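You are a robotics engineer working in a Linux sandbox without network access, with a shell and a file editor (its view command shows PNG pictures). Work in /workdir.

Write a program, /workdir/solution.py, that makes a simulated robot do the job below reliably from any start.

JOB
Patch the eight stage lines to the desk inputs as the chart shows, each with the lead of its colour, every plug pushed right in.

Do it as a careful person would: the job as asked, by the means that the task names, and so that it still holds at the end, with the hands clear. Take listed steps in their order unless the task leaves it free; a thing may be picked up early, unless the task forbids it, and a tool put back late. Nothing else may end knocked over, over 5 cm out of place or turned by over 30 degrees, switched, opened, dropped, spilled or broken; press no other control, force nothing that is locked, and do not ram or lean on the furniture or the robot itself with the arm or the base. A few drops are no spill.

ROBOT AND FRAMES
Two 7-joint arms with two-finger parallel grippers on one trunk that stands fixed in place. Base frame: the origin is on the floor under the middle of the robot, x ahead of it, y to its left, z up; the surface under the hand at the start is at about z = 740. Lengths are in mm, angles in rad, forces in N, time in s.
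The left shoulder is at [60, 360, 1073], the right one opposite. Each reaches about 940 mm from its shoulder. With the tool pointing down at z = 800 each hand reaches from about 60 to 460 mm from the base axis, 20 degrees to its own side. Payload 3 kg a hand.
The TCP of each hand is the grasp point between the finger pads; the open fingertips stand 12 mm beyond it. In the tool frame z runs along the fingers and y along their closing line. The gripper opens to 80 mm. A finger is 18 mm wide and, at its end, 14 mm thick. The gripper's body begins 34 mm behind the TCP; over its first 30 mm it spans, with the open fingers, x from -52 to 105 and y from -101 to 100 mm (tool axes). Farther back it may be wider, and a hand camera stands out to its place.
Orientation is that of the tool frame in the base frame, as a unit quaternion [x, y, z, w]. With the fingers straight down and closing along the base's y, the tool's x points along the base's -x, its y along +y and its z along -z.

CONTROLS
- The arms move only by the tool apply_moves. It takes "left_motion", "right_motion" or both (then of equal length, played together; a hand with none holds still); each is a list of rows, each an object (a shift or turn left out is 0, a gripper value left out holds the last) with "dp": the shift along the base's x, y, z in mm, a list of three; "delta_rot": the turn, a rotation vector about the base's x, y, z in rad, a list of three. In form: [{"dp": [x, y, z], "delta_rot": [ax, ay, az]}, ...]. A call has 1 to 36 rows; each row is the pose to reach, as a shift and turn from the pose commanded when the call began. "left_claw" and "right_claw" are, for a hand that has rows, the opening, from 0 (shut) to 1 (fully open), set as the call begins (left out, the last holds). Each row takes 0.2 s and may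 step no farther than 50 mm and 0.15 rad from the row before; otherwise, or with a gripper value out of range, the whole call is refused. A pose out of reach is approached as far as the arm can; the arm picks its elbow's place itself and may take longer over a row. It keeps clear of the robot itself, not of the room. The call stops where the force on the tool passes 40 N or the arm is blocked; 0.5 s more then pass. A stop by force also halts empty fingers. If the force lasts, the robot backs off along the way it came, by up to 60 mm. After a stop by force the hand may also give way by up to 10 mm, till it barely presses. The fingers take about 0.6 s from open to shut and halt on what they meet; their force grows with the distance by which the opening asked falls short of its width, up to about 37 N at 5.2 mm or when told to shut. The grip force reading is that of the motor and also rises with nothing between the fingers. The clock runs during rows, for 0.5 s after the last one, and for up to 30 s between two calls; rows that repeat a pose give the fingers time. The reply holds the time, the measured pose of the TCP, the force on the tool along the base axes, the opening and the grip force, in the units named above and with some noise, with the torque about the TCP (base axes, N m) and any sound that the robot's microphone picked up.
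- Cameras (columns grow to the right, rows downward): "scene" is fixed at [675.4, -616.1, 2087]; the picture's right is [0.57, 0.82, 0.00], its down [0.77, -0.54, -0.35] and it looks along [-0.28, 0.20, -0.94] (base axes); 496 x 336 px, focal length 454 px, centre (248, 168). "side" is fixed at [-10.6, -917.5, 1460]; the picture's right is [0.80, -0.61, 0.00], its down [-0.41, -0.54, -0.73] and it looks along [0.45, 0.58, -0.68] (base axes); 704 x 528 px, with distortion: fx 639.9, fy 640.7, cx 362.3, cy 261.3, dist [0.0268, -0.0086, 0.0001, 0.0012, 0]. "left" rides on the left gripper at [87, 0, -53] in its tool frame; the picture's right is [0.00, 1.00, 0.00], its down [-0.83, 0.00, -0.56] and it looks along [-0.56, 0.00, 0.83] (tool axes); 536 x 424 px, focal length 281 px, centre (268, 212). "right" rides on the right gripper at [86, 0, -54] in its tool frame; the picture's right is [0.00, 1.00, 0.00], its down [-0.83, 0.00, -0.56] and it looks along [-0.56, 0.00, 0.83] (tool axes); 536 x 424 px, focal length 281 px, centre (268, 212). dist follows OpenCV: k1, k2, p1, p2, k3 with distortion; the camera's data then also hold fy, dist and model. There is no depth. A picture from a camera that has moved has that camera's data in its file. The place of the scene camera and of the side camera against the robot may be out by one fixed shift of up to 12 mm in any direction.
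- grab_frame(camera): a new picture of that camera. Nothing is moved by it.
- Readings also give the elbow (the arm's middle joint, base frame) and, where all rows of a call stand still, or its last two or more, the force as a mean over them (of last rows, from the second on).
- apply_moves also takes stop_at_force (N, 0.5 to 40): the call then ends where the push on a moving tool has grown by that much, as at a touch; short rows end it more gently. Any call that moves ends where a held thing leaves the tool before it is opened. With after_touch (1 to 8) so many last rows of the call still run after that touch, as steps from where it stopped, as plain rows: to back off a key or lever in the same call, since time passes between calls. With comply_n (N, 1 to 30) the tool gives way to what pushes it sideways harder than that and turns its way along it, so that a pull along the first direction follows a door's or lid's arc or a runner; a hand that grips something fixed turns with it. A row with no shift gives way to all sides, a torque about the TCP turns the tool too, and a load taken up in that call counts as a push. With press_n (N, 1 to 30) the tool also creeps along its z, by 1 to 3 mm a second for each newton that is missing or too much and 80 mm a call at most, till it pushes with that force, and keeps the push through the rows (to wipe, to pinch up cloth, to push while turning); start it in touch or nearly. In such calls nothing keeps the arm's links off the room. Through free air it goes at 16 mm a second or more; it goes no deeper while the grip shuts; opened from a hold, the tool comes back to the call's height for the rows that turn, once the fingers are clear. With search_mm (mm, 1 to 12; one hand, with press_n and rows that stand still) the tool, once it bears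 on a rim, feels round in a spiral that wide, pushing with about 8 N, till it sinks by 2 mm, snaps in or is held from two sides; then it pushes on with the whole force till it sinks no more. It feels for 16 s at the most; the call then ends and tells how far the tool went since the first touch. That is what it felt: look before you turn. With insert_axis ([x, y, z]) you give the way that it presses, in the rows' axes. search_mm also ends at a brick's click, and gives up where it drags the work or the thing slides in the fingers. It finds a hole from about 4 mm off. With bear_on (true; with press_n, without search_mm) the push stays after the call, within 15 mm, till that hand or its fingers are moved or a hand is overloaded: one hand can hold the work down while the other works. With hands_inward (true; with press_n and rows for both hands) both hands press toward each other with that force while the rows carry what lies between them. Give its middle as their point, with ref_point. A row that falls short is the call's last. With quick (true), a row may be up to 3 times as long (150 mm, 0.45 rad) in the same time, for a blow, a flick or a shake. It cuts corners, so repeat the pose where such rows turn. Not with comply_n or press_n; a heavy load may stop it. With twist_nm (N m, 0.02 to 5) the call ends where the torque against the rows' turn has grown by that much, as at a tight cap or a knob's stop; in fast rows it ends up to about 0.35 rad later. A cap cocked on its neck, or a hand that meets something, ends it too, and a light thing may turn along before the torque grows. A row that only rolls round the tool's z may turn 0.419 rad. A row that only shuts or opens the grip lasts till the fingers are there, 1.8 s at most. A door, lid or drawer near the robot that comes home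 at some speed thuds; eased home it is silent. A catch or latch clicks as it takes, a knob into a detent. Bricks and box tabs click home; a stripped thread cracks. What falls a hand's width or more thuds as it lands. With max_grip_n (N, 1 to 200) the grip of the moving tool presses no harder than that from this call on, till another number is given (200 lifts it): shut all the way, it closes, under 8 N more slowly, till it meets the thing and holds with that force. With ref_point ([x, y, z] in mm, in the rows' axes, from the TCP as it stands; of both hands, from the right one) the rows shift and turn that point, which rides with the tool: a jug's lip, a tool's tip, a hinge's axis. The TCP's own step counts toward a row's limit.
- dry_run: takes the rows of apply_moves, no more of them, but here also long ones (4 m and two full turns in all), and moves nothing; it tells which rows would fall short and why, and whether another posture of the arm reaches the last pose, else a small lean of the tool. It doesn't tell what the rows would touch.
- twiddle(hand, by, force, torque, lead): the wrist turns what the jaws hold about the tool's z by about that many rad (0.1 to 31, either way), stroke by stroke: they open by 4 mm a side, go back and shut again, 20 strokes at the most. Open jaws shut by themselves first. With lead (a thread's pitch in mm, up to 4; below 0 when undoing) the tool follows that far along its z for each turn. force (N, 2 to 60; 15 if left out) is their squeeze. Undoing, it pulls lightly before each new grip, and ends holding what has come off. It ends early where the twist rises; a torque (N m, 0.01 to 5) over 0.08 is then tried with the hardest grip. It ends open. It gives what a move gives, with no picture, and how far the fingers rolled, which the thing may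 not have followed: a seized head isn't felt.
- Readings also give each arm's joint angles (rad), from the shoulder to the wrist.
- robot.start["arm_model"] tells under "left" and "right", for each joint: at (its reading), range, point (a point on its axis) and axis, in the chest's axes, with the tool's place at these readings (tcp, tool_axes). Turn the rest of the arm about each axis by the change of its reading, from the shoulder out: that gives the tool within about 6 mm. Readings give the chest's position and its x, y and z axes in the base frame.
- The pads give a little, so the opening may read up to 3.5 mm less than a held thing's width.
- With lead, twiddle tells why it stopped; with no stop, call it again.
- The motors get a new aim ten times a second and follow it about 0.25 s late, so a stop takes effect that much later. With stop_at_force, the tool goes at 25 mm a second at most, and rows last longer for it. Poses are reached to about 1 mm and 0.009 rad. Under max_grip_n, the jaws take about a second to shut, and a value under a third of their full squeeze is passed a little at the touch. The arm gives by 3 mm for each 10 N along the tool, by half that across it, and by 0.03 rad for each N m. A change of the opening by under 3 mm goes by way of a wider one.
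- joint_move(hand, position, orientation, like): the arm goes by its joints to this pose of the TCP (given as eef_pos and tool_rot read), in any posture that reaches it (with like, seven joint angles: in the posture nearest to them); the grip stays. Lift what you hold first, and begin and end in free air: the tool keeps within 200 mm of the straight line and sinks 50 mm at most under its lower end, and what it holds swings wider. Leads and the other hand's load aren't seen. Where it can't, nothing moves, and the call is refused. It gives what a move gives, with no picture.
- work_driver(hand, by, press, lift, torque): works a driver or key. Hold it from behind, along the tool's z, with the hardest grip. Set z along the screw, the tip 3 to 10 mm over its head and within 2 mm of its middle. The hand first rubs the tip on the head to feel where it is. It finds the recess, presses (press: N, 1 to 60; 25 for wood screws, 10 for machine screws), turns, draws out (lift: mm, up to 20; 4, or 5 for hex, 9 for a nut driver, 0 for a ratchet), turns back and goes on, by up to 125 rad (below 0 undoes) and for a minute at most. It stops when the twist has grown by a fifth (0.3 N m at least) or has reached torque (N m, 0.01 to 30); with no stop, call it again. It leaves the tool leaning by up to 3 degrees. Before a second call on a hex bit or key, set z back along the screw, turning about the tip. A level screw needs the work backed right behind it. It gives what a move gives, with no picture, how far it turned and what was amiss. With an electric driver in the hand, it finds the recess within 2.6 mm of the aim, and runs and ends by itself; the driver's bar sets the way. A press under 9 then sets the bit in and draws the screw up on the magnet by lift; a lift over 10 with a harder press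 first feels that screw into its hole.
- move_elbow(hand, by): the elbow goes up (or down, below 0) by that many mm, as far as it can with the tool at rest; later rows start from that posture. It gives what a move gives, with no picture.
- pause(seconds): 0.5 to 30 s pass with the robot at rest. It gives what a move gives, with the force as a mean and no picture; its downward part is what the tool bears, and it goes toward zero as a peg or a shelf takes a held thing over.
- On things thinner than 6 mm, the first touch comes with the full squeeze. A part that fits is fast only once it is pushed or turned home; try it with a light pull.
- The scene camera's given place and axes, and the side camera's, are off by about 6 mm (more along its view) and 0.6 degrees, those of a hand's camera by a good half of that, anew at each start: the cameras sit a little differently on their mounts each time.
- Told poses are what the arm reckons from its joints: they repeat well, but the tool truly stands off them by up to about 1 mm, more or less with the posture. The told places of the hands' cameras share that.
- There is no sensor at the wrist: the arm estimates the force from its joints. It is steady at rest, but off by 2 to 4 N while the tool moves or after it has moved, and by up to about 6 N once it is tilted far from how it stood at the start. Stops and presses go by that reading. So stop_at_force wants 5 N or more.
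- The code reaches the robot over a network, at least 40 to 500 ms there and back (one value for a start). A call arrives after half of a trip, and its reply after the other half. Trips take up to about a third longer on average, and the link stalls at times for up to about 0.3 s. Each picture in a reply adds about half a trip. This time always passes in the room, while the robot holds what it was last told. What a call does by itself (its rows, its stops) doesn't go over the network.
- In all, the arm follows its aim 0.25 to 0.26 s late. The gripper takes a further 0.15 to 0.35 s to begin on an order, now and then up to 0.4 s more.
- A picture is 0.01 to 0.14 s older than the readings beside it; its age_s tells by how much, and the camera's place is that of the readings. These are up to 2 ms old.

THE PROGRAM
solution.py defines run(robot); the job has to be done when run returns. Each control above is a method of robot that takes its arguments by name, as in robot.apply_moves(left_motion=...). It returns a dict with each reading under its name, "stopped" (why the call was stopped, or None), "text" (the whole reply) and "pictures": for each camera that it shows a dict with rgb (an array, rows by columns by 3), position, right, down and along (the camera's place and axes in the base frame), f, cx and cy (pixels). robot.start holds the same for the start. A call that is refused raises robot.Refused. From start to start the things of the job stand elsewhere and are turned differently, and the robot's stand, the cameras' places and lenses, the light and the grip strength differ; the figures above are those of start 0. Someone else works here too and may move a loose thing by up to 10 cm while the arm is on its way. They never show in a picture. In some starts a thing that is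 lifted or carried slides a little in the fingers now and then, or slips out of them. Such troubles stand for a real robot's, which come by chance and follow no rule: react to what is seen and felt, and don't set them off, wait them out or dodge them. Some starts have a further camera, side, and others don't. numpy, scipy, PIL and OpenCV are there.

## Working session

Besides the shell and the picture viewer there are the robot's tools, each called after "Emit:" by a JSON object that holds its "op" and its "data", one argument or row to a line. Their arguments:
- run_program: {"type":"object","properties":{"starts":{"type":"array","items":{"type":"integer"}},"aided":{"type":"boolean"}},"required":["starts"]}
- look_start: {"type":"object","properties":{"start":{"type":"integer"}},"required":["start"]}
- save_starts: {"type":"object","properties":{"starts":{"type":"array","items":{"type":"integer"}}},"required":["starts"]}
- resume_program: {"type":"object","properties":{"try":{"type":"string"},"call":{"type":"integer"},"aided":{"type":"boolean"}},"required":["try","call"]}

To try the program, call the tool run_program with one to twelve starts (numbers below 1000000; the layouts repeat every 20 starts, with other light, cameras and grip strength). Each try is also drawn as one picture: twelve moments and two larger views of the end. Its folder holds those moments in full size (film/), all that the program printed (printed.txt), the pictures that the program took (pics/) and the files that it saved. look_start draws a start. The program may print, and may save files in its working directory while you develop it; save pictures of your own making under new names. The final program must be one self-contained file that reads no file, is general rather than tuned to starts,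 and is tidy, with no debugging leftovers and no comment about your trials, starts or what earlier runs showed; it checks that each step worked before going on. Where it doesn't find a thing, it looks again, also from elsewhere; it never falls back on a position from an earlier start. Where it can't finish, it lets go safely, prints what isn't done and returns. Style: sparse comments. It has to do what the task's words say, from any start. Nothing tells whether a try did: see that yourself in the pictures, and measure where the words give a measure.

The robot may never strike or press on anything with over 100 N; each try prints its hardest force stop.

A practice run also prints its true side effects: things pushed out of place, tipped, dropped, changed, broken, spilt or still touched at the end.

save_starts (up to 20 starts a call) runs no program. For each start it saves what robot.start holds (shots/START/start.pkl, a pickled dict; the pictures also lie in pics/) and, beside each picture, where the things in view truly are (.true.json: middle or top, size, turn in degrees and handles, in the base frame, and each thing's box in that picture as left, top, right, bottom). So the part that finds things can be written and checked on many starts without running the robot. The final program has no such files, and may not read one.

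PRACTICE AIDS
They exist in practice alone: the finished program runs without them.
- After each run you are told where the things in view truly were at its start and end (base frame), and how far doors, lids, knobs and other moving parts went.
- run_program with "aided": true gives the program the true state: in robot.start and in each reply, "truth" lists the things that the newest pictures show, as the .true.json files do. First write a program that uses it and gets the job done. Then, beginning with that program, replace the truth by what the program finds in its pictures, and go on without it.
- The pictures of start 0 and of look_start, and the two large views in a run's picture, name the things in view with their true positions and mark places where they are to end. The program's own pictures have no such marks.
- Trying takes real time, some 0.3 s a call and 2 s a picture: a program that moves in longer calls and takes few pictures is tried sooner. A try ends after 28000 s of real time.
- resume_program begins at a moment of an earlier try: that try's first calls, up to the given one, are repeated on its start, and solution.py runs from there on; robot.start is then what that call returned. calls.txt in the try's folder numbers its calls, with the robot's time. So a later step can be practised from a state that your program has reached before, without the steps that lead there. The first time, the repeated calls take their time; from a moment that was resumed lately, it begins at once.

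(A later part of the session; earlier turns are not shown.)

```bash
cd /workdir && ls runs/025_start58 | tail -12 && ls runs/025_start58/film && for s in 58 59 60 61 62 63 64 65; do echo "== $s"; grep -E "TROUBLE|PRESS|PULL|BOX MOVED|stands|blocked|snag|thud|pop|leaves|left the" runs/025_start$s/log.txt | cut -c1-170 | awk '/stands/{printf "%s:%s/%s ", $2,$3,$4; next}{print}'; echo; done
```

```text
n088_inspect.pkl
n089_inspect.jpg
n089_inspect.pkl
n090_inspect.jpg
n090_inspect.pkl
n091_inspect.jpg
n091_inspect.pkl
n092_end.jpg
n092_end.pkl
pics
printed.txt
solution.py
00_0s.png
01_46s.png
02_94s.png
03_161s.png
04_230s.png
05_328s.png
06_458s.png
07_637s.png
08_838s.png
09_1031s.png
10_1206s.png
11_1345s.png
== 58
n025_snag [] [ 27.8 -53.3  78.6] [2.1, 0.1, 1.5]
n034_snag [] [  27.  -129.5   91.1] [1.7, -0.3, 0.9]
n043_snag [] [32.4 41.1 93.3] [0.2, 1.4, -0.9]
    #419 apply_moves t=1055.0 real=2505 rows=12 p=[  0.6 240.  141.3] F=[2.2, -0.7, 1.8] w=0.0 q=[1.6, 0.6, -0.9, 1.9, 0.5, 0.9, 2.0] stopped in row 7 (right hand): the h
n063_TROUBLE [] the arm did not get there
A:0.84/0.0 B:0.96/0.5 D:0.81/0.5 1:1.22/1.5 2:1.52/-0.5 3:0.82/-3.0 5:1.94/0.0 6:1.69/1.0 n078_PRESS [] C [36.4 54.3 62. ] [4.3, 2.6, 6.6]
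n079_PRESS [] E [ 31.2 -17.   57.9] [1.1, -1.0, 9.3]
n080_PRESS [] F [ 36.2 -51.4  61.6] [6.6, -0.6, 8.6]
n081_PRESS [] G [ 29.8 -87.2  60.6] [-0.1, -1.4, 10.6]
n082_PRESS [] H [  28.9 -123.6   61. ] [-4.2, -3.1, 7.7]
n083_PRESS [] 4 [-23.6  18.9  58.3] [0.7, -1.2, 9.1]
n084_PRESS [] 7 [-26.2 -82.4  67.7] [-0.2, 1.5, 7.9]
n085_PRESS [] 8 [ -22.4 -116.6   57.7] [2.5, 2.3, 10.8]
C:0.36/-3.0 E:1.18/0.0 F:1.9/0.0 G:1.41/1.0 H:1.21/1.0 4:1.79/0.5 7:0.99/0.5 8:1.06/1.0 
== 59
n025_snag [] [ 27.7 -51.6  60.7] [-0.2, 0.0, -1.1]
n034_snag [] [  27.6 -120.1   65.5] [-1.0, 0.7, -1.7]
n043_snag [] [ 29.3  46.8 100.7] [-0.8, -2.0, -0.8]
A:0.7/0.5 B:0.82/-1.5 D:0.6/0.0 1:1.51/0.0 2:1.14/0.0 3:1.31/0.0 5:1.1/-0.5 6:1.4/-3.0 n076_PRESS [] C [36.1 54.6 58.9] [3.0, 1.6, 7.3]
n077_PRESS [] E [ 29.6 -16.8  57.6] [0.6, -1.1, 7.3]
n078_PRESS [] F [ 32.2 -51.4  61.1] [-0.8, 0.0, 5.6]
n079_PRESS [] G [ 37.9 -84.3  63.1] [3.2, -0.7, 8.1]
n080_PRESS [] H [  34.3 -122.5   64.8] [2.5, -3.4, 7.2]
n081_PRESS [] 4 [-21.   20.2  58.2] [0.8, 1.8, 8.4]
n082_PRESS [] 7 [-19.2 -83.   59.1] [2.9, 1.0, 6.8]
n083_PRESS [] 8 [ -24.  -117.4   58. ] [0.6, 1.1, 7.5]
C:0.0/-4.0 E:0.67/0.5 F:1.56/-1.0 G:1.92/0.0 H:2.06/-3.5 4:1.53/-1.0 7:1.18/-0.5 8:2.4/0.5 
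== 60
n009_snag [] [ 30.1 -91.4  78.2] [0.0, 1.7, 0.8]
n026_snag [] [ 27.3 -52.9  77.5] [0.1, 1.5, 1.2]
n035_snag [] [  26.8 -118.    66.9] [-1.4, 2.5, 1.5]
n044_snag [] [31.2 41.2 84.8] [-1.0, 1.2, 1.4]
n053_blocked []
n055_blocked []
n058_blocked []
A:0.97/1.0 B:0.99/1.0 D:0.28/1.5 1:1.16/0.5 2:1.07/-0.5 3:1.63/0.5 5:0.0/-4.0 6:1.33/1.5 n092_PRESS [] C [34.3 51.4 59.8] [1.3, 0.2, 11.1]
n093_PRESS [] E [ 29.7 -16.3  56.1] [-0.7, 3.2, 11.1]
n094_PRESS [] F [ 35.3 -53.8  62.1] [2.9, -1.2, 10.7]
n095_PRESS [] G [ 34.6 -85.5  64.4] [4.1, 0.0, 9.4]
n096_PRESS [] H [  34.5 -124.    61.4] [3.9, -1.9, 10.6]
n097_PRESS [] 4 [-21.5  18.8  57.1] [3.0, 1.0, 12.6]
n098_PRESS [] 5 [-20.7 -13.5  60.4] [3.3, 4.8, 9.2]
n099_PRESS [] 7 [-19.9 -85.8  57.3] [4.8, 0.8, 10.7]
n100_PRESS [] 8 [ -19.6 -117.4   57.2] [2.0, 4.2, 9.9]
C:0.31/1.0 E:0.57/1.0 F:0.84/2.0 G:2.61/1.0 H:2.42/-1.5 4:1.64/0.0 5:0.0/-4.0 7:1.85/0.0 8:4.27/1.0 
== 61
n025_snag [] [ 27.5 -52.6  66.1] [-1.2, 0.8, -0.4]
n047_snag [] [31.9 40.2 95. ] [-0.3, -1.1, 0.5]
n056_blocked []
A:0.78/-0.5 B:0.86/0.5 D:0.56/1.0 H:1.59/-3.0 1:1.25/-0.5 2:0.97/-0.5 3:0.72/-3.5 5:1.74/0.0 6:1.55/1.0 8:1.93/0.5 n083_PRESS [] C [35.5 53.2 63.5] [4.0, 0.0, 8.1]
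n084_PRESS [] E [ 32.3 -11.3  58.2] [1.2, 3.2, 8.5]
n085_PRESS [] F [ 36.1 -53.1  61.1] [4.4, -1.6, 7.6]
n086_PRESS [] G [ 34.1 -79.3  58.6] [3.6, 2.5, 7.8]
n087_PRESS [] 4 [-21.4  19.1  58.8] [1.2, -0.2, 9.4]
n088_PRESS [] 7 [-20.  -82.   58.5] [3.1, 2.3, 10.6]
C:0.31/-4.0 E:0.92/0.5 F:2.78/-0.5 G:2.92/0.5 4:2.25/-0.5 7:1.29/0.5 
== 62
n017_TROUBLE [] the plug had to be moved first
n021_snag [] [-100.2  -65.2  170.5] [1.5, -1.8, 1.7]
n023_TROUBLE [] the plug had to be moved first
n027_snag [] [-124.4  -64.4   -4.9]
n028_snag [] [-124.4  -64.4   -4.9]
n029_snag [] [-124.4  -64.4   -4.9]
n030_TROUBLE [] the lead is caught
PULL 7
    #173 apply_moves t=472.6 real=928 rows=16 p=[-28.4 -85.2  82.5] F=[-0.3, -2.3, 0.5] w=13.8 q=[-1.0, -0.2, 1.0, 2.8, 0.3, 0.5, -1.9] heard: pop
n032_TROUBLE [] the plug does not stand right in the fingers
n041_TROUBLE [] the plug had to be moved first
n046_TROUBLE [] the plug had to be moved first
n051_TROUBLE [] the plug had to be moved first
PULL 7
    #282 apply_moves t=762.5 real=1394 rows=16 p=[-28.1 -84.9  82.9] F=[-0.5, -2.6, 0.0] w=12.7 q=[0.2, -0.1, -0.4, 2.8, -0.1, 0.5, -1.6] heard: pop
n053_blocked []
n056_TROUBLE [] the plug does not stand right in the fingers
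n064_snag [] [-144.   -22.5   -1. ]
n082_snag [] [  26.3 -129.7   83.9] [-0.3, -1.8, 3.2]
n091_snag [] [30.6 40.8 95.1] [-0.3, -1.4, 0.8]
A:1.03/1.5 B:1.07/1.5 D:0.95/1.0 E:0.58/1.5 F:1.11/0.5 1:1.24/0.0 2:0.95/1.5 3:0.0/-4.0 5:3.31/0.5 6:4.04/0.0 n135_PRESS [] C [30.6 50.9 66.8] [5.4, -3.5, 10.3]
n136_PRESS [] G [ 35.6 -87.   63.3] [4.1, -3.2, 7.3]
n137_PRESS [] H [  33.7 -121.2   66.3] [4.4, -2.8, 6.8]
n138_PRESS [] 3 [-23.1  52.8  59.5] [0.7, -3.0, 12.1]
n139_snag [] [-24.9  52.6  93.5] [1.8, -2.0, 2.1]
n140_PRESS [] 4 [-22.1  18.4  57.5] [1.5, -1.3, 9.8]
n141_PRESS [] 7 [-25.4 -85.9  57. ] [0.2, -3.5, 9.6]
n142_PRESS [] 8 [ -25.8 -117.7   57.3] [0.0, 0.5, 9.5]
G:0.71/1.0 H:0.95/-3.0 4:0.9/0.0 7:0.78/0.0 8:0.97/1.5 n147_PRESS [] B [35.9 83.7 61.3] [4.6, -4.9, 7.1]
n148_snag [] [33.7 84.2 73.8] [0.7, -1.9, 2.9]
n149_PRESS [] C [30.2 50.1 64.1] [-0.1, -5.4, 9.2]
n150_PRESS [] D [35.7 17.5 65. ] [3.3, -2.5, 8.2]
n151_PRESS [] 2 [-21.8  88.3  59.3] [2.8, -0.6, 9.4]
n152_PRESS [] 3 [-25.6  51.7  58.9] [0.6, -0.8, 5.4]
C:0.45/0.0 D:1.06/1.0 2:0.73/0.0 3:0.4/2.0 n165_PRESS [] A [ 32.8 119.1  57.3] [1.4, -3.1, 10.7]
n166_PRESS [] B [30.7 84.8 57.2] [1.4, -1.0, 10.3]
n167_PRESS [] 1 [-23.3 124.3  57.7] [0.5, 1.3, 9.2]
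A:0.7/0.0 B:0.89/-1.0 1:0.74/-2.0 
== 63
n018_blocked []
n019_TROUBLE [] no plug between the fingers
n033_snag [] [ 27.4 -55.6  68.8] [-0.2, -0.7, -1.6]
n058_blocked []
n060_blocked []
A:1.01/1.5 B:1.21/1.5 C:0.41/-1.5 D:0.71/-3.0 H:1.34/0.0 1:1.31/0.5 2:1.04/-1.0 3:2.13/0.5 4:2.39/0.0 5:1.52/-2.5 6:1.57/0.0 8:1.1/0.0 n088_PRESS [] E [ 35.  -11.6  58.2] [1.7, 2.3, 7.5]
n089_PRESS [] F [ 38.1 -51.3  59.3] [3.0, -1.1, 9.0]
n090_PRESS [] G [ 28.3 -86.5  60.8] [-4.6, -2.3, 8.7]
n091_PRESS [] 7 [-23.3 -81.1  57.8] [-1.2, 1.8, 7.9]
E:0.62/0.0 F:1.11/0.5 G:1.06/-2.5 7:0.75/-2.0 
== 64
n017_TROUBLE [] the plug had to be moved first
n046_snag [] [32.1 40.8 86. ] [1.2, -0.6, -0.6]
A:0.7/-2.0 B:0.86/-0.5 D:0.3/-1.0 E:0.71/1.0 F:1.79/1.5 G:2.42/1.0 H:1.02/0.0 1:0.73/-0.5 2:0.98/-2.5 3:1.91/0.5 5:1.9/1.5 6:1.9/1.5 7:0.81/-0.5 8:1.35/1.0 n080_PRESS [] C [37.  53.  61.1] [3.7, 0.4, 5.8]
n081_PRESS [] 4 [-21.3  19.8  58.6] [1.9, 0.7, 7.5]
C:0.29/-3.5 4:1.31/0.5 
== 65
n009_blocked []
n011_blocked []
n014_snag [] [ 29.1 -86.2  66.5] [0.6, 1.0, 0.8]
n031_snag [] [ 27.9 -52.5  64.2] [1.7, 1.0, -0.5]
n040_snag [] [  29.6 -120.5   66.3] [1.6, 1.4, -1.6]
n053_blocked []
n055_blocked []
A:0.89/0.5 B:0.81/0.5 C:0.65/1.5 D:0.94/2.0 1:1.08/1.0 2:1.4/-1.0 3:0.87/-1.5 4:2.28/0.5 5:2.03/0.5 6:3.12/-2.0 n093_PRESS [] E [ 31.3 -16.8  61.6] [2.2, 0.4, 5.7]
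n094_PRESS [] F [ 36.6 -53.2  62. ] [5.3, -0.4, 7.4]
n095_PRESS [] G [ 36.8 -83.6  63. ] [5.5, 1.7, 6.3]
n096_PRESS [] H [  33.3 -124.9   64.6] [3.9, -2.6, 7.7]
n097_PRESS [] 7 [-22.1 -80.6  62.5] [3.2, 4.6, 8.4]
n098_PRESS [] 8 [ -22.8 -117.    59.3] [1.9, 2.9, 8.2]
E:0.59/-1.0 F:0.83/2.0 G:0.77/0.5 H:0.7/-3.0 7:0.87/0.5 8:1.29/0.5 
```

View /workdir/runs/025_start58/film.png

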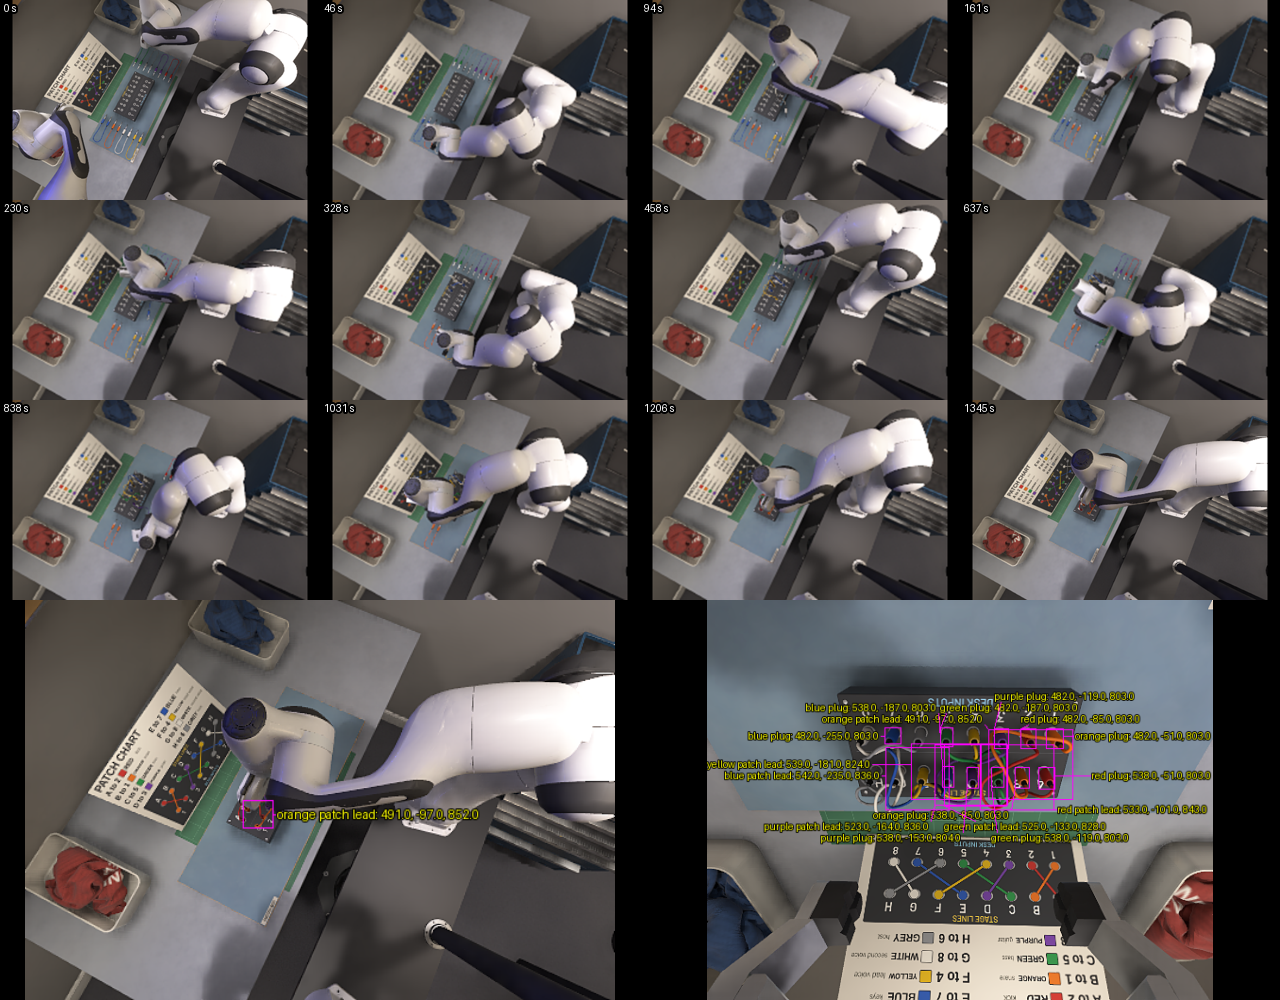

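```bash
cd /workdir && for s in 58 59 60 61 62 63 64 65; do echo "== $s"; grep -n -B3 -A2 -E "stopped in row" runs/025_start$s/log.txt | grep -E "stopped in row" | grep -v -E "has grown|touch" | cut -c1-420; done; grep -h "stopped in row" runs/025_start5[89]/log.txt | sed 's/.*stopped in row [0-9]* //' | cut -c1-60 | sed 's/[0-9.]\+/N/g' | sort | uniq -c
```

```text
== 58
39:    #39 apply_moves t=74.1 real=147 rows=1 p=[ -27.  -119.5   57.1] F=[1.4, 0.3, 1.9] w=12.8 q=[1.4, 0.3, -1.2, 2.6, 0.5, 0.5, 1.1] stopped in row 1 (right hand): the force on the tool changed by as much as was asked; the commanded pose now lies on the row's line, as far along as the tool got
225:    #181 apply_moves t=443.0 real=996 rows=2 p=[ 27.  -53.5  60.2] F=[1.7, 1.2, -0.2] w=20.0 q=[0.2, 0.2, 0.0, 2.4, 0.1, 0.5, -1.4] stopped in row 2 (right hand): the force on the tool changed by as much as was asked; the commanded pose now lies on the row's line, as far along as the tool got
226:    #182 apply_moves t=444.7 real=1001 rows=3 p=[ 27.8 -53.3  78.6] F=[2.1, 0.1, 1.5] w=20.0 q=[0.2, 0.2, 0.0, 2.4, 0.1, 0.5, -1.4] stopped in row 1 (right hand): the force on the tool changed by as much as was asked; the commanded pose now lies on the row's line, as far along as the tool got
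298:    #237 apply_moves t=585.0 real=1369 rows=2 p=[  27.  -129.5   91.1] F=[1.7, -0.3, 0.9] w=20.0 q=[-0.9, 0.2, 0.9, 2.5, -0.2, 0.6, -1.3] stopped in row 1 (right hand): the force on the tool changed by as much as was asked; the commanded pose now lies on the row's line, as far along as the tool got
367:    #292 apply_moves t=725.4 real=1705 rows=1 p=[26.1 50.4 58.9] F=[2.7, 1.2, 0.9] w=12.8 q=[0.2, 0.3, 0.2, 2.3, -0.1, 0.5, -1.4] stopped in row 1 (right hand): the force on the tool changed by as much as was asked; the commanded pose now lies on the row's line, as far along as the tool got
375:    #297 apply_moves t=738.2 real=1749 rows=3 p=[32.4 41.1 93.3] F=[0.2, 1.4, -0.9] w=19.7 q=[0.2, 0.2, 0.2, 2.3, -0.0, 0.6, -1.5] stopped in row 1 (right hand): the force on the tool changed by as much as was asked; the commanded pose now lies on the row's line, as far along as the tool got
407:    #322 apply_moves t=798.4 real=1883 rows=1 p=[-26.3  49.6  58.1] F=[0.2, -0.5, 2.9] w=12.8 q=[-1.3, -0.8, 1.8, 2.4, 1.1, 0.9, 1.0] stopped in row 1 (right hand): the force on the tool changed by as much as was asked; the commanded pose now lies on the row's line, as far along as the tool got
462:    #364 apply_moves t=910.9 real=2154 rows=4 p=[-117.5 -240.4  -35.9] F=[1.1, 0.7, 3.6] w=26.1 q=[0.1, 0.3, -0.1, 2.8, 0.7, 0.0, -2.2] stopped in row 4 (right hand): the force on the tool passed its limit at 40 N (the readings are from after the stop); the commanded pose is now the measured one
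512:    #403 apply_moves t=1016.5 real=2437 rows=1 p=[ 27.1 118.6  62.8] F=[1.2, 1.3, 1.8] w=12.8 q=[0.9, 0.4, -0.4, 2.2, 0.3, 0.6, -1.6] stopped in row 1 (right hand): the force on the tool changed by as much as was asked; the commanded pose now lies on the row's line, as far along as the tool got
534:    #419 apply_moves t=1055.0 real=2505 rows=12 p=[  0.6 240.  141.3] F=[2.2, -0.7, 1.8] w=0.0 q=[1.6, 0.6, -0.9, 1.9, 0.5, 0.9, 2.0] stopped in row 7 (right hand): the held thing left the tool; the commanded pose is now the measured one
638:    #492 apply_moves t=1223.3 real=2846 rows=2 p=[36.4 54.3 62. ] F=[4.3, 2.6, 6.6] w=0.0 q=[0.5, 0.3, -0.1, 2.3, 0.0, 0.5, -1.1] stopped in row 2 (right hand): the force on the tool changed by as much as was asked; the commanded pose now lies on the row's line, as far along as the tool got
643:    #497 apply_moves t=1236.0 real=2862 rows=2 p=[ 31.2 -17.   57.9] F=[1.1, -1.0, 9.3] w=0.0 q=[0.4, 0.3, -0.1, 2.4, 0.0, 0.5, -1.3] stopped in row 2 (right hand): the force on the tool changed by as much as was asked; the commanded pose now lies on the row's line, as far along as the tool got
648:    #502 apply_moves t=1248.6 real=2878 rows=2 p=[ 36.2 -51.4  61.6] F=[6.6, -0.6, 8.6] w=0.0 q=[0.4, 0.2, -0.1, 2.4, 0.0, 0.5, -1.3] stopped in row 2 (right hand): the force on the tool changed by as much as was asked; the commanded pose now lies on the row's line, as far along as the tool got
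653:    #507 apply_moves t=1261.1 real=2893 rows=2 p=[ 29.8 -87.2  60.6] F=[-0.1, -1.4, 10.6] w=0.0 q=[0.3, 0.2, -0.1, 2.4, 0.0, 0.5, -1.4] stopped in row 2 (right hand): the force on the tool changed by as much as was asked; the commanded pose now lies on the row's line, as far along as the tool got
658:    #512 apply_moves t=1273.6 real=2909 rows=2 p=[  28.9 -123.6   61. ] F=[-4.2, -3.1, 7.7] w=0.0 q=[0.2, 0.2, -0.1, 2.5, 0.0, 0.5, -1.5] stopped in row 2 (right hand): the force on the tool changed by as much as was asked; the commanded pose now lies on the row's line, as far along as the tool got
663:    #517 apply_moves t=1286.8 real=2925 rows=2 p=[-23.6  18.9  58.3] F=[0.7, -1.2, 9.1] w=0.0 q=[0.4, 0.2, 0.1, 2.5, -0.0, 0.4, -1.1] stopped in row 2 (right hand): the force on the tool changed by as much as was asked; the commanded pose now lies on the row's line, as far along as the tool got
668:    #522 apply_moves t=1299.4 real=2941 rows=2 p=[-26.2 -82.4  67.7] F=[-0.2, 1.5, 7.9] w=0.0 q=[0.3, 0.1, -0.0, 2.6, 0.0, 0.4, -1.3] stopped in row 2 (right hand): the force on the tool changed by as much as was asked; the commanded pose now lies on the row's line, as far along as the tool got
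673:    #527 apply_moves t=1311.9 real=2958 rows=2 p=[ -22.4 -116.6   57.7] F=[2.5, 2.3, 10.8] w=0.0 q=[0.2, 0.1, -0.1, 2.6, 0.0, 0.4, -1.4] stopped in row 2 (right hand): the force on the tool changed by as much as was asked; the commanded pose now lies on the row's line, as far along as the tool got
== 59
59:    #54 apply_moves t=112.0 real=203 rows=5 p=[-111.6   45.2  -30.8] F=[-0.6, 1.0, 0.6] w=21.0 q=[0.3, 0.3, 0.2, 2.7, -1.6, 0.2, -0.0] stopped in row 5 (right hand): the force on the tool changed by as much as was asked; the commanded pose now lies on the row's line, as far along as the tool got
80:    #70 apply_moves t=158.0 real=348 rows=2 p=[ 28.1 -86.5  60.5] F=[-0.5, 0.9, -0.1] w=19.8 q=[0.3, 0.1, -0.1, 2.6, 0.1, 0.4, -1.9] stopped in row 2 (right hand): the force on the tool changed by as much as was asked; the commanded pose now lies on the row's line, as far along as the tool got
224:    #180 apply_moves t=444.1 real=1013 rows=2 p=[ 27.3 -51.9  56.1] F=[-0.9, -0.4, -1.5] w=20.1 q=[0.4, 0.1, -0.2, 2.6, 0.0, 0.4, -1.4] stopped in row 2 (right hand): the force on the tool changed by as much as was asked; the commanded pose now lies on the row's line, as far along as the tool got
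225:    #181 apply_moves t=445.4 real=1017 rows=3 p=[ 27.7 -51.6  60.7] F=[-0.2, 0.0, -1.1] w=20.1 q=[0.4, 0.1, -0.2, 2.6, 0.0, 0.4, -1.4] stopped in row 1 (right hand): the force on the tool changed by as much as was asked; the commanded pose now lies on the row's line, as far along as the tool got
259:    #207 apply_moves t=508.4 real=1178 rows=8 p=[-26.9 -51.3  29.4] F=[-1.3, -1.1, 3.8] w=12.9 q=[-1.5, -0.3, 2.0, 2.7, 0.9, 0.4, 0.0] heard: snap stopped in row 8 (right hand): the force on the tool changed by as much as was asked; the commanded pose now lies on the row's line, as far along as the tool got
296:    #235 apply_moves t=585.1 real=1382 rows=2 p=[  27.7 -120.2   61.4] F=[-1.2, 0.1, -0.7] w=19.8 q=[-0.9, 0.1, 0.9, 2.6, -0.2, 0.4, -1.4] stopped in row 2 (right hand): the force on the tool changed by as much as was asked; the commanded pose now lies on the row's line, as far along as the tool got
297:    #236 apply_moves t=586.3 real=1386 rows=3 p=[  27.6 -120.1   65.5] F=[-1.0, 0.7, -1.7] w=19.8 q=[-0.9, 0.1, 0.9, 2.6, -0.2, 0.4, -1.4] stopped in row 1 (right hand): the force on the tool changed by as much as was asked; the commanded pose now lies on the row's line, as far along as the tool got
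312:    #248 apply_moves t=614.5 real=1427 rows=4 p=[  78.6 -240.9  -35.3] F=[0.4, -1.0, 0.4] w=26.1 q=[-2.4, -0.7, 2.4, 2.3, 1.1, 0.6, -2.5] stopped in row 4 (right hand): the force on the tool changed by as much as was asked; the commanded pose now lies on the row's line, as far along as the tool got
370:    #292 apply_moves t=730.2 real=1741 rows=2 p=[29.1 47.1 63.7] F=[-0.5, 0.7, -1.6] w=19.8 q=[0.6, 0.2, -0.1, 2.5, 0.1, 0.5, -1.6] stopped in row 2 (right hand): the force on the tool changed by as much as was asked; the commanded pose now lies on the row's line, as far along as the tool got
371:    #293 apply_moves t=732.7 real=1749 rows=3 p=[ 29.3  46.8 100.7] F=[-0.8, -2.0, -0.8] w=19.8 q=[0.6, 0.1, -0.1, 2.5, 0.0, 0.6, -1.5] stopped in row 2 (right hand): the force on the tool changed by as much as was asked; the commanded pose now lies on the row's line, as far along as the tool got
456:    #358 apply_moves t=896.6 real=2136 rows=1 p=[-119.1 -240.   -35.4] F=[-1.5, -1.4, -0.8] w=21.9 q=[-0.6, 0.3, -0.0, 2.8, -1.2, 0.0, -1.0] stopped in row 1 (right hand): the force on the tool passed its limit at 40 N (the readings are from after the stop); the commanded pose is now the measured one
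623:    #477 apply_moves t=1193.6 real=2817 rows=2 p=[36.1 54.6 58.9] F=[3.0, 1.6, 7.3] w=0.0 q=[0.2, 0.2, 0.2, 2.5, -0.1, 0.4, -1.1] stopped in row 2 (right hand): the force on the tool changed by as much as was asked; the commanded pose now lies on the row's line, as far along as the tool got
628:    #482 apply_moves t=1206.5 real=2834 rows=2 p=[ 29.6 -16.8  57.6] F=[0.6, -1.1, 7.3] w=0.0 q=[0.1, 0.1, 0.2, 2.6, -0.1, 0.4, -1.2] stopped in row 2 (right hand): the force on the tool changed by as much as was asked; the commanded pose now lies on the row's line, as far along as the tool got
633:    #487 apply_moves t=1219.4 real=2853 rows=2 p=[ 32.2 -51.4  61.1] F=[-0.8, 0.0, 5.6] w=0.0 q=[0.1, 0.1, 0.1, 2.6, -0.0, 0.4, -1.3] stopped in row 2 (right hand): the force on the tool changed by as much as was asked; the commanded pose now lies on the row's line, as far along as the tool got
638:    #492 apply_moves t=1231.9 real=2873 rows=2 p=[ 37.9 -84.3  63.1] F=[3.2, -0.7, 8.1] w=0.0 q=[0.0, 0.1, 0.1, 2.6, -0.0, 0.4, -1.4] stopped in row 2 (right hand): the force on the tool changed by as much as was asked; the commanded pose now lies on the row's line, as far along as the tool got
643:    #497 apply_moves t=1244.4 real=2890 rows=2 p=[  34.3 -122.5   64.8] F=[2.5, -3.4, 7.2] w=0.0 q=[-0.0, 0.1, 0.0, 2.6, -0.0, 0.4, -1.5] stopped in row 2 (right hand): the force on the tool changed by as much as was asked; the commanded pose now lies on the row's line, as far along as the tool got
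648:    #502 apply_moves t=1257.5 real=2906 rows=2 p=[-21.   20.2  58.2] F=[0.8, 1.8, 8.4] w=0.0 q=[0.1, 0.0, 0.2, 2.7, -0.0, 0.4, -1.1] stopped in row 2 (right hand): the force on the tool changed by as much as was asked; the commanded pose now lies on the row's line, as far along as the tool got
653:    #507 apply_moves t=1270.7 real=2922 rows=2 p=[-19.2 -83.   59.1] F=[2.9, 1.0, 6.8] w=0.0 q=[0.1, -0.0, 0.1, 2.8, -0.0, 0.3, -1.4] stopped in row 2 (right hand): the force on the tool changed by as much as was asked; the commanded pose now lies on the row's line, as far along as the tool got
658:    #512 apply_moves t=1283.6 real=2936 rows=2 p=[ -24.  -117.4   58. ] F=[0.6, 1.1, 7.5] w=0.0 q=[0.1, -0.0, 0.0, 2.8, 0.0, 0.4, -1.5] stopped in row 2 (right hand): the force on the tool changed by as much as was asked; the commanded pose now lies on the row's line, as far along as the tool got
== 60
79:    #70 apply_moves t=156.8 real=341 rows=2 p=[ 30.7 -91.5  74.1] F=[0.6, 1.4, 1.3] w=19.8 q=[0.1, 0.1, -0.2, 2.6, 0.1, 0.5, -2.1] stopped in row 2 (right hand): the force on the tool changed by as much as was asked; the commanded pose now lies on the row's line, as far along as the tool got
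80:    #71 apply_moves t=157.9 real=344 rows=2 p=[ 30.1 -91.4  78.2] F=[0.0, 1.7, 0.8] w=19.5 q=[0.1, 0.0, -0.2, 2.6, 0.1, 0.5, -2.1] stopped in row 1 (right hand): the force on the tool changed by as much as was asked; the commanded pose now lies on the row's line, as far along as the tool got
223:    #180 apply_moves t=427.4 real=945 rows=2 p=[ 27.3 -53.6  61.2] F=[-1.3, 2.7, 0.7] w=19.8 q=[-0.1, 0.1, 0.1, 2.6, 0.1, 0.4, -1.7] stopped in row 2 (right hand): the force on the tool changed by as much as was asked; the commanded pose now lies on the row's line, as far along as the tool got
224:    #181 apply_moves t=429.0 real=949 rows=3 p=[ 27.3 -52.9  77.5] F=[0.1, 1.5, 1.2] w=19.8 q=[-0.1, 0.0, 0.1, 2.6, 0.1, 0.5, -1.7] stopped in row 1 (right hand): the force on the tool changed by as much as was asked; the commanded pose now lies on the row's line, as far along as the tool got
256:    #206 apply_moves t=487.6 real=1082 rows=1 p=[-27.  -50.4  56. ] F=[-1.0, 0.1, 3.9] w=12.7 q=[-1.4, -1.2, 1.6, 2.7, 1.5, 1.1, -0.5] stopped in row 1 (right hand): the force on the tool changed by as much as was asked; the commanded pose now lies on the row's line, as far along as the tool got
298:    #238 apply_moves t=571.0 real=1314 rows=2 p=[  27.3 -118.9   62.2] F=[-0.7, 1.6, 2.1] w=19.5 q=[0.0, 0.1, -0.2, 2.6, 0.1, 0.4, -1.8] stopped in row 2 (right hand): the force on the tool changed by as much as was asked; the commanded pose now lies on the row's line, as far along as the tool got
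299:    #239 apply_moves t=572.3 real=1318 rows=3 p=[  26.8 -118.    66.9] F=[-1.4, 2.5, 1.5] w=19.5 q=[0.0, 0.1, -0.2, 2.6, 0.1, 0.5, -1.8] stopped in row 1 (right hand): the force on the tool changed by as much as was asked; the commanded pose now lies on the row's line, as far along as the tool got
373:    #296 apply_moves t=712.8 real=1647 rows=3 p=[31.2 41.2 84.8] F=[-1.0, 1.2, 1.4] w=19.8 q=[0.3, 0.0, -0.1, 2.6, 0.1, 0.5, -1.8] stopped in row 1 (right hand): the force on the tool changed by as much as was asked; the commanded pose now lies on the row's line, as far along as the tool got
405:    #321 apply_moves t=771.2 real=1777 rows=1 p=[-27.2  49.2  59.1] F=[-0.3, 1.7, 1.3] w=13.0 q=[-1.2, -1.1, 1.6, 2.7, 1.3, 1.1, 0.6] stopped in row 1 (right hand): the force on the tool changed by as much as was asked; the commanded pose now lies on the row's line, as far along as the tool got
449:    #356 apply_moves t=859.6 real=2015 rows=4 p=[28.6 18.  34.9] F=[0.4, 1.9, 7.9] w=13.0 q=[0.4, 0.2, -0.2, 2.6, 0.2, 0.4, -1.5] stopped in row 4 (right hand): the force on the tool changed by as much as was asked; the commanded pose now lies on the row's line, as far along as the tool got
464:    #368 apply_moves t=880.4 real=2103 rows=4 p=[28.6 17.1 34.1] F=[-3.3, 0.9, 7.4] w=13.0 q=[0.5, 0.2, -0.3, 2.6, 0.1, 0.4, -2.4] stopped in row 4 (right hand): the force on the tool changed by as much as was asked; the commanded pose now lies on the row's line, as far along as the tool got
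481:    #382 apply_moves t=909.5 real=2220 rows=4 p=[29.3 17.9 33.6] F=[-1.2, 1.2, 7.5] w=13.0 q=[0.4, 0.2, -0.2, 2.6, 0.1, 0.4, -1.5] stopped in row 4 (right hand): the force on the tool changed by as much as was asked; the commanded pose now lies on the row's line, as far along as the tool got
488:    #388 apply_moves t=922.6 real=2261 rows=11 p=[28.6 -1.2 73.8] F=[1.1, 0.4, 4.0] w=13.0 q=[0.3, 0.0, -0.2, 2.6, 0.0, 0.5, -0.6] stopped in row 2 (right hand): the force on the tool changed by as much as was asked; the commanded pose now lies on the row's line, as far along as the tool got
695:    #535 apply_moves t=1265.1 real=2988 rows=2 p=[34.3 51.4 59.8] F=[1.3, 0.2, 11.1] w=0.0 q=[0.1, 0.1, 0.1, 2.6, -0.0, 0.4, -1.3] stopped in row 2 (right hand): the force on the tool changed by as much as was asked; the commanded pose now lies on the row's line, as far along as the tool got
< truncated lines 55-117 >
...now lies on the row's line, as far along as the tool got
1065:    #837 apply_moves t=2305.1 real=4664 rows=2 p=[-23.3 124.3  57.7] F=[0.5, 1.3, 9.2] w=0.0 q=[-0.1, 0.1, 0.5, 2.7, -0.1, 0.4, -1.1] stopped in row 2 (right hand): the force on the tool changed by as much as was asked; the commanded pose now lies on the row's line, as far along as the tool got
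== 63
80:    #70 apply_moves t=157.0 real=343 rows=2 p=[ 28.4 -87.9  61.3] F=[-2.1, -0.3, 0.2] w=19.8 q=[0.6, 0.1, -0.3, 2.6, 0.2, 0.5, -1.8] stopped in row 2 (right hand): the force on the tool changed by as much as was asked; the commanded pose now lies on the row's line, as far along as the tool got
145:    #121 apply_moves t=292.9 real=646 rows=1 p=[ 27.8 -16.6  61.5] F=[-1.2, 0.4, 0.1] w=12.7 q=[0.4, 0.2, -0.0, 2.5, 0.1, 0.5, -1.6] stopped in row 1 (right hand): the force on the tool changed by as much as was asked; the commanded pose now lies on the row's line, as far along as the tool got
152:    #126 apply_moves t=314.2 real=715 rows=1 p=[ 26.3 -16.1  52.9] F=[-1.7, -0.6, -0.4] w=12.8 q=[0.5, 0.2, -0.1, 2.5, -0.1, 0.4, -1.4] stopped in row 1 (right hand): the force on the tool changed by as much as was asked; the commanded pose now lies on the row's line, as far along as the tool got
273:    #220 apply_moves t=547.3 real=1256 rows=2 p=[ 27.6 -56.5  63.1] F=[-1.6, -0.7, -2.5] w=19.8 q=[0.4, 0.1, -0.1, 2.6, 0.1, 0.4, -1.4] stopped in row 2 (right hand): the force on the tool changed by as much as was asked; the commanded pose now lies on the row's line, as far along as the tool got
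274:    #221 apply_moves t=548.8 real=1260 rows=3 p=[ 27.4 -55.6  68.8] F=[-0.2, -0.7, -1.6] w=19.8 q=[0.4, 0.1, -0.1, 2.6, 0.1, 0.4, -1.4] stopped in row 1 (right hand): the force on the tool changed by as much as was asked; the commanded pose now lies on the row's line, as far along as the tool got
306:    #246 apply_moves t=609.4 real=1397 rows=1 p=[-26.3 -50.8  58.4] F=[-1.1, -0.5, -1.9] w=12.8 q=[-1.2, -0.6, 1.7, 2.7, 1.0, 0.6, 0.1] stopped in row 1 (right hand): the force on the tool changed by as much as was asked; the commanded pose now lies on the row's line, as far along as the tool got
346:    #276 apply_moves t=691.7 real=1608 rows=2 p=[  27.7 -119.9   60.7] F=[-1.2, 0.3, -0.9] w=19.8 q=[-1.0, 0.2, 1.1, 2.6, -0.3, 0.4, -1.2] stopped in row 2 (right hand): the force on the tool changed by as much as was asked; the commanded pose now lies on the row's line, as far along as the tool got
584:    #460 apply_moves t=1159.2 real=2840 rows=1 p=[ 28.1 118.3  62.9] F=[-1.4, -0.9, -2.1] w=12.6 q=[2.7, -0.6, -2.1, 2.2, -0.8, 0.8, -0.7] stopped in row 1 (right hand): the force on the tool changed by as much as was asked; the commanded pose now lies on the row's line, as far along as the tool got
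708:    #542 apply_moves t=1357.0 real=3179 rows=2 p=[ 35.  -11.6  58.2] F=[1.7, 2.3, 7.5] w=0.0 q=[0.1, 0.2, 0.3, 2.5, -0.1, 0.4, -1.1] stopped in row 2 (right hand): the force on the tool changed by as much as was asked; the commanded pose now lies on the row's line, as far along as the tool got
713:    #547 apply_moves t=1369.8 real=3208 rows=2 p=[ 38.1 -51.3  59.3] F=[3.0, -1.1, 9.0] w=0.0 q=[0.0, 0.2, 0.3, 2.6, -0.1, 0.4, -1.2] stopped in row 2 (right hand): the force on the tool changed by as much as was asked; the commanded pose now lies on the row's line, as far along as the tool got
718:    #552 apply_moves t=1382.3 real=3236 rows=2 p=[ 28.3 -86.5  60.8] F=[-4.6, -2.3, 8.7] w=0.0 q=[-0.0, 0.1, 0.2, 2.6, -0.1, 0.4, -1.3] stopped in row 2 (right hand): the force on the tool changed by as much as was asked; the commanded pose now lies on the row's line, as far along as the tool got
723:    #557 apply_moves t=1395.2 real=3265 rows=2 p=[-23.3 -81.1  57.8] F=[-1.2, 1.8, 7.9] w=0.0 q=[0.0, 0.0, 0.3, 2.8, 0.0, 0.4, -1.3] stopped in row 2 (right hand): the force on the tool changed by as much as was asked; the commanded pose now lies on the row's line, as far along as the tool got
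== 64
81:    #73 apply_moves t=162.3 real=363 rows=4 p=[ 28.5 -82.9  33.8] F=[-1.5, -0.1, 0.5] w=12.8 q=[0.2, 0.3, 0.1, 2.4, 0.0, 0.4, -1.7] stopped in row 4 (right hand): the force on the tool changed by as much as was asked; the commanded pose now lies on the row's line, as far along as the tool got
300:    #242 apply_moves t=593.5 real=1253 rows=4 p=[-131.1  109.5  -31.8] F=[-0.3, 0.3, -1.1] w=41.9 q=[-0.0, 0.5, 0.7, 2.4, -1.0, 0.6, -0.3] stopped in row 4 (right hand): the force on the tool passed its limit at 40 N (the readings are from after the stop); the commanded pose is now the measured one
321:    #258 apply_moves t=643.6 real=1399 rows=2 p=[  27.4 -122.2   62.5] F=[1.0, 0.0, -1.1] w=19.8 q=[-0.8, 0.3, 0.9, 2.4, -0.5, 0.5, -1.1] stopped in row 2 (right hand): the force on the tool changed by as much as was asked; the commanded pose now lies on the row's line, as far along as the tool got
395:    #315 apply_moves t=791.0 real=1741 rows=3 p=[32.1 40.8 86. ] F=[1.2, -0.6, -0.6] w=19.8 q=[0.2, 0.3, 0.3, 2.3, -0.0, 0.6, -1.4] stopped in row 1 (right hand): the force on the tool changed by as much as was asked; the commanded pose now lies on the row's line, as far along as the tool got
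411:    #328 apply_moves t=821.3 real=1782 rows=1 p=[ -40.  -241.1  -35.6] F=[-0.1, 0.1, 0.3] w=17.0 q=[-0.2, 0.4, 0.0, 2.6, -0.1, 0.1, -1.6] stopped in row 1 (right hand): the force on the tool passed its limit at 40 N (the readings are from after the stop); the commanded pose is now the measured one
611:    #481 apply_moves t=1223.2 real=2785 rows=2 p=[27.5 86.9 59.3] F=[1.9, 1.1, -1.5] w=19.8 q=[0.5, 0.3, 0.0, 2.2, -0.0, 0.6, -1.0] stopped in row 2 (right hand): the force on the tool changed by as much as was asked; the commanded pose now lies on the row's line, as far along as the tool got
657:    #503 apply_moves t=1271.5 real=2838 rows=2 p=[37.  53.  61.1] F=[3.7, 0.4, 5.8] w=0.0 q=[0.4, 0.3, 0.0, 2.3, -0.0, 0.5, -1.1] stopped in row 2 (right hand): the force on the tool changed by as much as was asked; the commanded pose now lies on the row's line, as far along as the tool got
662:    #508 apply_moves t=1284.6 real=2856 rows=2 p=[-21.3  19.8  58.6] F=[1.9, 0.7, 7.5] w=0.0 q=[0.4, 0.2, 0.0, 2.5, -0.0, 0.4, -1.1] stopped in row 2 (right hand): the force on the tool changed by as much as was asked; the commanded pose now lies on the row's line, as far along as the tool got
== 65
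58:    #54 apply_moves t=111.4 real=202 rows=5 p=[-110.6   41.   -29.9] F=[0.2, 1.6, 2.0] w=20.6 q=[0.5, 0.4, 0.0, 2.6, -1.2, 0.2, -0.3] stopped in row 5 (right hand): the force on the tool changed by as much as was asked; the commanded pose now lies on the row's line, as far along as the tool got
73:    #67 apply_moves t=150.7 real=328 rows=1 p=[ 28.7 -82.   64.2] F=[0.5, 0.6, 1.7] w=12.8 q=[0.1, 0.2, 0.1, 2.4, 0.0, 0.5, -1.7] stopped in row 1 (right hand): the force on the tool changed by as much as was asked; the commanded pose now lies on the row's line, as far along as the tool got
82:    #74 apply_moves t=164.9 real=381 rows=4 p=[ 28.4 -83.3  34.2] F=[-2.1, -0.1, 5.0] w=13.0 q=[0.1, 0.3, 0.1, 2.4, 0.0, 0.4, -1.7] stopped in row 4 (right hand): the force on the tool changed by as much as was asked; the commanded pose now lies on the row's line, as far along as the tool got
90:    #81 apply_moves t=179.2 real=431 rows=1 p=[ 28.1 -82.7  59.2] F=[2.2, -0.6, 2.1] w=13.0 q=[0.1, 0.2, 0.1, 2.4, -0.0, 0.5, -2.5] stopped in row 1 (right hand): the force on the tool changed by as much as was asked; the commanded pose now lies on the row's line, as far along as the tool got
99:    #88 apply_moves t=191.0 real=472 rows=4 p=[ 28.2 -84.9  34.2] F=[-3.2, 2.1, 4.0] w=13.0 q=[0.1, 0.3, 0.1, 2.4, -0.1, 0.4, -2.5] stopped in row 4 (right hand): the force on the tool changed by as much as was asked; the commanded pose now lies on the row's line, as far along as the tool got
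109:    #97 apply_moves t=213.3 real=540 rows=1 p=[ 29.6 -83.7  60.7] F=[2.0, -0.1, 0.5] w=13.0 q=[0.1, 0.2, 0.2, 2.4, 0.0, 0.5, -1.7] stopped in row 1 (right hand): the force on the tool changed by as much as was asked; the commanded pose now lies on the row's line, as far along as the tool got
116:    #101 apply_moves t=223.6 real=574 rows=2 p=[ 29.4 -86.2  60.4] F=[2.3, 0.4, 0.0] w=20.0 q=[0.0, 0.2, 0.2, 2.4, 0.0, 0.5, -1.8] stopped in row 2 (right hand): the force on the tool changed by as much as was asked; the commanded pose now lies on the row's line, as far along as the tool got
117:    #102 apply_moves t=224.8 real=577 rows=3 p=[ 29.1 -86.2  66.5] F=[0.6, 1.0, 0.8] w=20.0 q=[0.0, 0.2, 0.2, 2.4, 0.0, 0.5, -1.8] stopped in row 1 (right hand): the force on the tool changed by as much as was asked; the commanded pose now lies on the row's line, as far along as the tool got
133:    #115 apply_moves t=253.8 real=614 rows=1 p=[ 79.2 241.9 -33.7] F=[1.7, -0.5, 1.7] w=17.8 q=[1.1, 0.9, -0.4, 1.6, 0.5, 0.7, 2.0] stopped in row 1 (right hand): the force on the tool passed its limit at 40 N (the readings are from after the stop); the commanded pose is now the measured one
221:    #182 apply_moves t=421.8 real=993 rows=1 p=[-27.9  16.2  61.7] F=[2.0, 0.8, 1.0] w=13.0 q=[1.9, 0.8, -1.3, 2.4, 1.1, 0.9, 0.9] stopped in row 1 (right hand): the force on the tool changed by as much as was asked; the commanded pose now lies on the row's line, as far along as the tool got
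263:    #214 apply_moves t=513.7 real=1219 rows=2 p=[ 27.5 -52.7  60.8] F=[0.6, 2.2, -0.4] w=19.8 q=[0.3, 0.2, 0.0, 2.4, 0.1, 0.5, -1.3] stopped in row 2 (right hand): the force on the tool changed by as much as was asked; the commanded pose now lies on the row's line, as far along as the tool got
264:    #215 apply_moves t=514.9 real=1223 rows=3 p=[ 27.9 -52.5  64.2] F=[1.7, 1.0, -0.5] w=19.8 q=[0.3, 0.2, 0.0, 2.4, 0.1, 0.5, -1.3] stopped in row 1 (right hand): the force on the tool changed by as much as was asked; the commanded pose now lies on the row's line, as far along as the tool got
337:    #271 apply_moves t=658.0 real=1575 rows=2 p=[  29.5 -120.5   64.5] F=[0.0, 1.6, -1.0] w=19.8 q=[0.1, 0.2, 0.0, 2.5, 0.0, 0.5, -1.5] stopped in row 2 (right hand): the force on the tool changed by as much as was asked; the commanded pose now lies on the row's line, as far along as the tool got
338:    #272 apply_moves t=659.1 real=1579 rows=3 p=[  29.6 -120.5   66.3] F=[1.6, 1.4, -1.6] w=19.8 q=[0.1, 0.2, 0.0, 2.5, 0.0, 0.5, -1.5] stopped in row 1 (right hand): the force on the tool changed by as much as was asked; the commanded pose now lies on the row's line, as far along as the tool got
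412:    #329 apply_moves t=799.9 real=1946 rows=2 p=[29.2 48.6 58. ] F=[1.1, 0.2, 0.1] w=20.2 q=[0.2, 0.3, 0.2, 2.3, -0.2, 0.6, -1.3] stopped in row 2 (right hand): the force on the tool changed by as much as was asked; the commanded pose now lies on the row's line, as far along as the tool got
449:    #357 apply_moves t=864.7 real=2114 rows=4 p=[-26.4  51.2  34.2] F=[-0.8, 1.1, 2.9] w=13.0 q=[-1.4, -0.7, 2.0, 2.4, 1.0, 0.8, 1.1] stopped in row 4 (right hand): the force on the tool changed by as much as was asked; the commanded pose now lies on the row's line, as far along as the tool got
464:    #369 apply_moves t=885.3 real=2179 rows=4 p=[-27.   51.6  34.2] F=[1.3, 1.3, 4.5] w=13.0 q=[-1.4, -0.7, 2.0, 2.4, 1.0, 0.7, 0.8] stopped in row 4 (right hand): the force on the tool changed by as much as was asked; the commanded pose now lies on the row's line, as far along as the tool got
599:    #474 apply_moves t=1148.0 real=2805 rows=4 p=[  0.2 241.5 -33.2] F=[1.6, 2.6, 1.7] w=25.8 q=[1.4, 0.9, -0.7, 1.8, 0.8, 0.7, 1.8] stopped in row 4 (right hand): the force on the tool changed by as much as was asked; the commanded pose now lies on the row's line, as far along as the tool got
616:    #487 apply_moves t=1175.5 real=2865 rows=1 p=[-28.  116.8  62.1] F=[0.4, 2.9, -0.5] w=13.0 q=[1.9, 0.8, -1.2, 2.2, 1.1, 0.9, 1.2] stopped in row 1 (right hand): the force on the tool changed by as much as was asked; the commanded pose now lies on the row's line, as far along as the tool got
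652:    #516 apply_moves t=1259.1 real=3046 rows=1 p=[29.8 85.3 58.3] F=[1.9, 2.2, 1.5] w=13.0 q=[0.3, 0.4, 0.2, 2.2, -0.1, 0.5, -1.0] stopped in row 1 (right hand): the force on the tool changed by as much as was asked; the commanded pose now lies on the row's line, as far along as the tool got
659:    #520 apply_moves t=1270.2 real=3097 rows=2 p=[28.5 81.4 61.8] F=[-0.2, 1.6, 0.3] w=19.8 q=[0.3, 0.3, 0.2, 2.2, -0.1, 0.5, -1.0] stopped in row 2 (right hand): the force on the tool changed by as much as was asked; the commanded pose now lies on the row's line, as far along as the tool got
719:    #554 apply_moves t=1339.1 real=3196 rows=2 p=[ 31.3 -16.8  61.6] F=[2.2, 0.4, 5.7] w=0.0 q=[0.1, 0.3, 0.3, 2.4, -0.1, 0.5, -1.1] stopped in row 2 (right hand): the force on the tool changed by as much as was asked; the commanded pose now lies on the row's line, as far along as the tool got
724:    #559 apply_moves t=1351.7 real=3223 rows=2 p=[ 36.6 -53.2  62. ] F=[5.3, -0.4, 7.4] w=0.0 q=[0.0, 0.3, 0.2, 2.4, -0.1, 0.5, -1.2] stopped in row 2 (right hand): the force on the tool changed by as much as was asked; the commanded pose now lies on the row's line, as far along as the tool got
729:    #564 apply_moves t=1364.0 real=3249 rows=2 p=[ 36.8 -83.6  63. ] F=[5.5, 1.7, 6.3] w=0.0 q=[-0.0, 0.2, 0.2, 2.4, -0.1, 0.5, -1.3] stopped in row 2 (right hand): the force on the tool changed by as much as was asked; the commanded pose now lies on the row's line, as far along as the tool got
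734:    #569 apply_moves t=1376.0 real=3275 rows=2 p=[  33.3 -124.9   64.6] F=[3.9, -2.6, 7.7] w=0.0 q=[-0.1, 0.2, 0.2, 2.4, -0.1, 0.5, -1.3] stopped in row 2 (right hand): the force on the tool changed by as much as was asked; the commanded pose now lies on the row's line, as far along as the tool got
739:    #574 apply_moves t=1388.5 real=3301 rows=2 p=[-22.1 -80.6  62.5] F=[3.2, 4.6, 8.4] w=0.0 q=[-0.0, 0.1, 0.3, 2.6, -0.1, 0.4, -1.3] stopped in row 2 (right hand): the force on the tool changed by as much as was asked; the commanded pose now lies on the row's line, as far along as the tool got
744:    #579 apply_moves t=1401.0 real=3326 rows=2 p=[ -22.8 -117.    59.3] F=[1.9, 2.9, 8.2] w=0.0 q=[-0.0, 0.1, 0.2, 2.6, -0.1, 0.4, -1.3] stopped in row 2 (right hand): the force on the tool changed by as much as was asked; the commanded pose now lies on the row's line, as far along as the tool got
      4 (right hand): it sank and bears again, or is held from two s
     34 (right hand): the force on the tool changed by as much as wa
      2 (right hand): the force on the tool passed its limit at N N
      1 (right hand): the held thing left the tool; the commanded po
```

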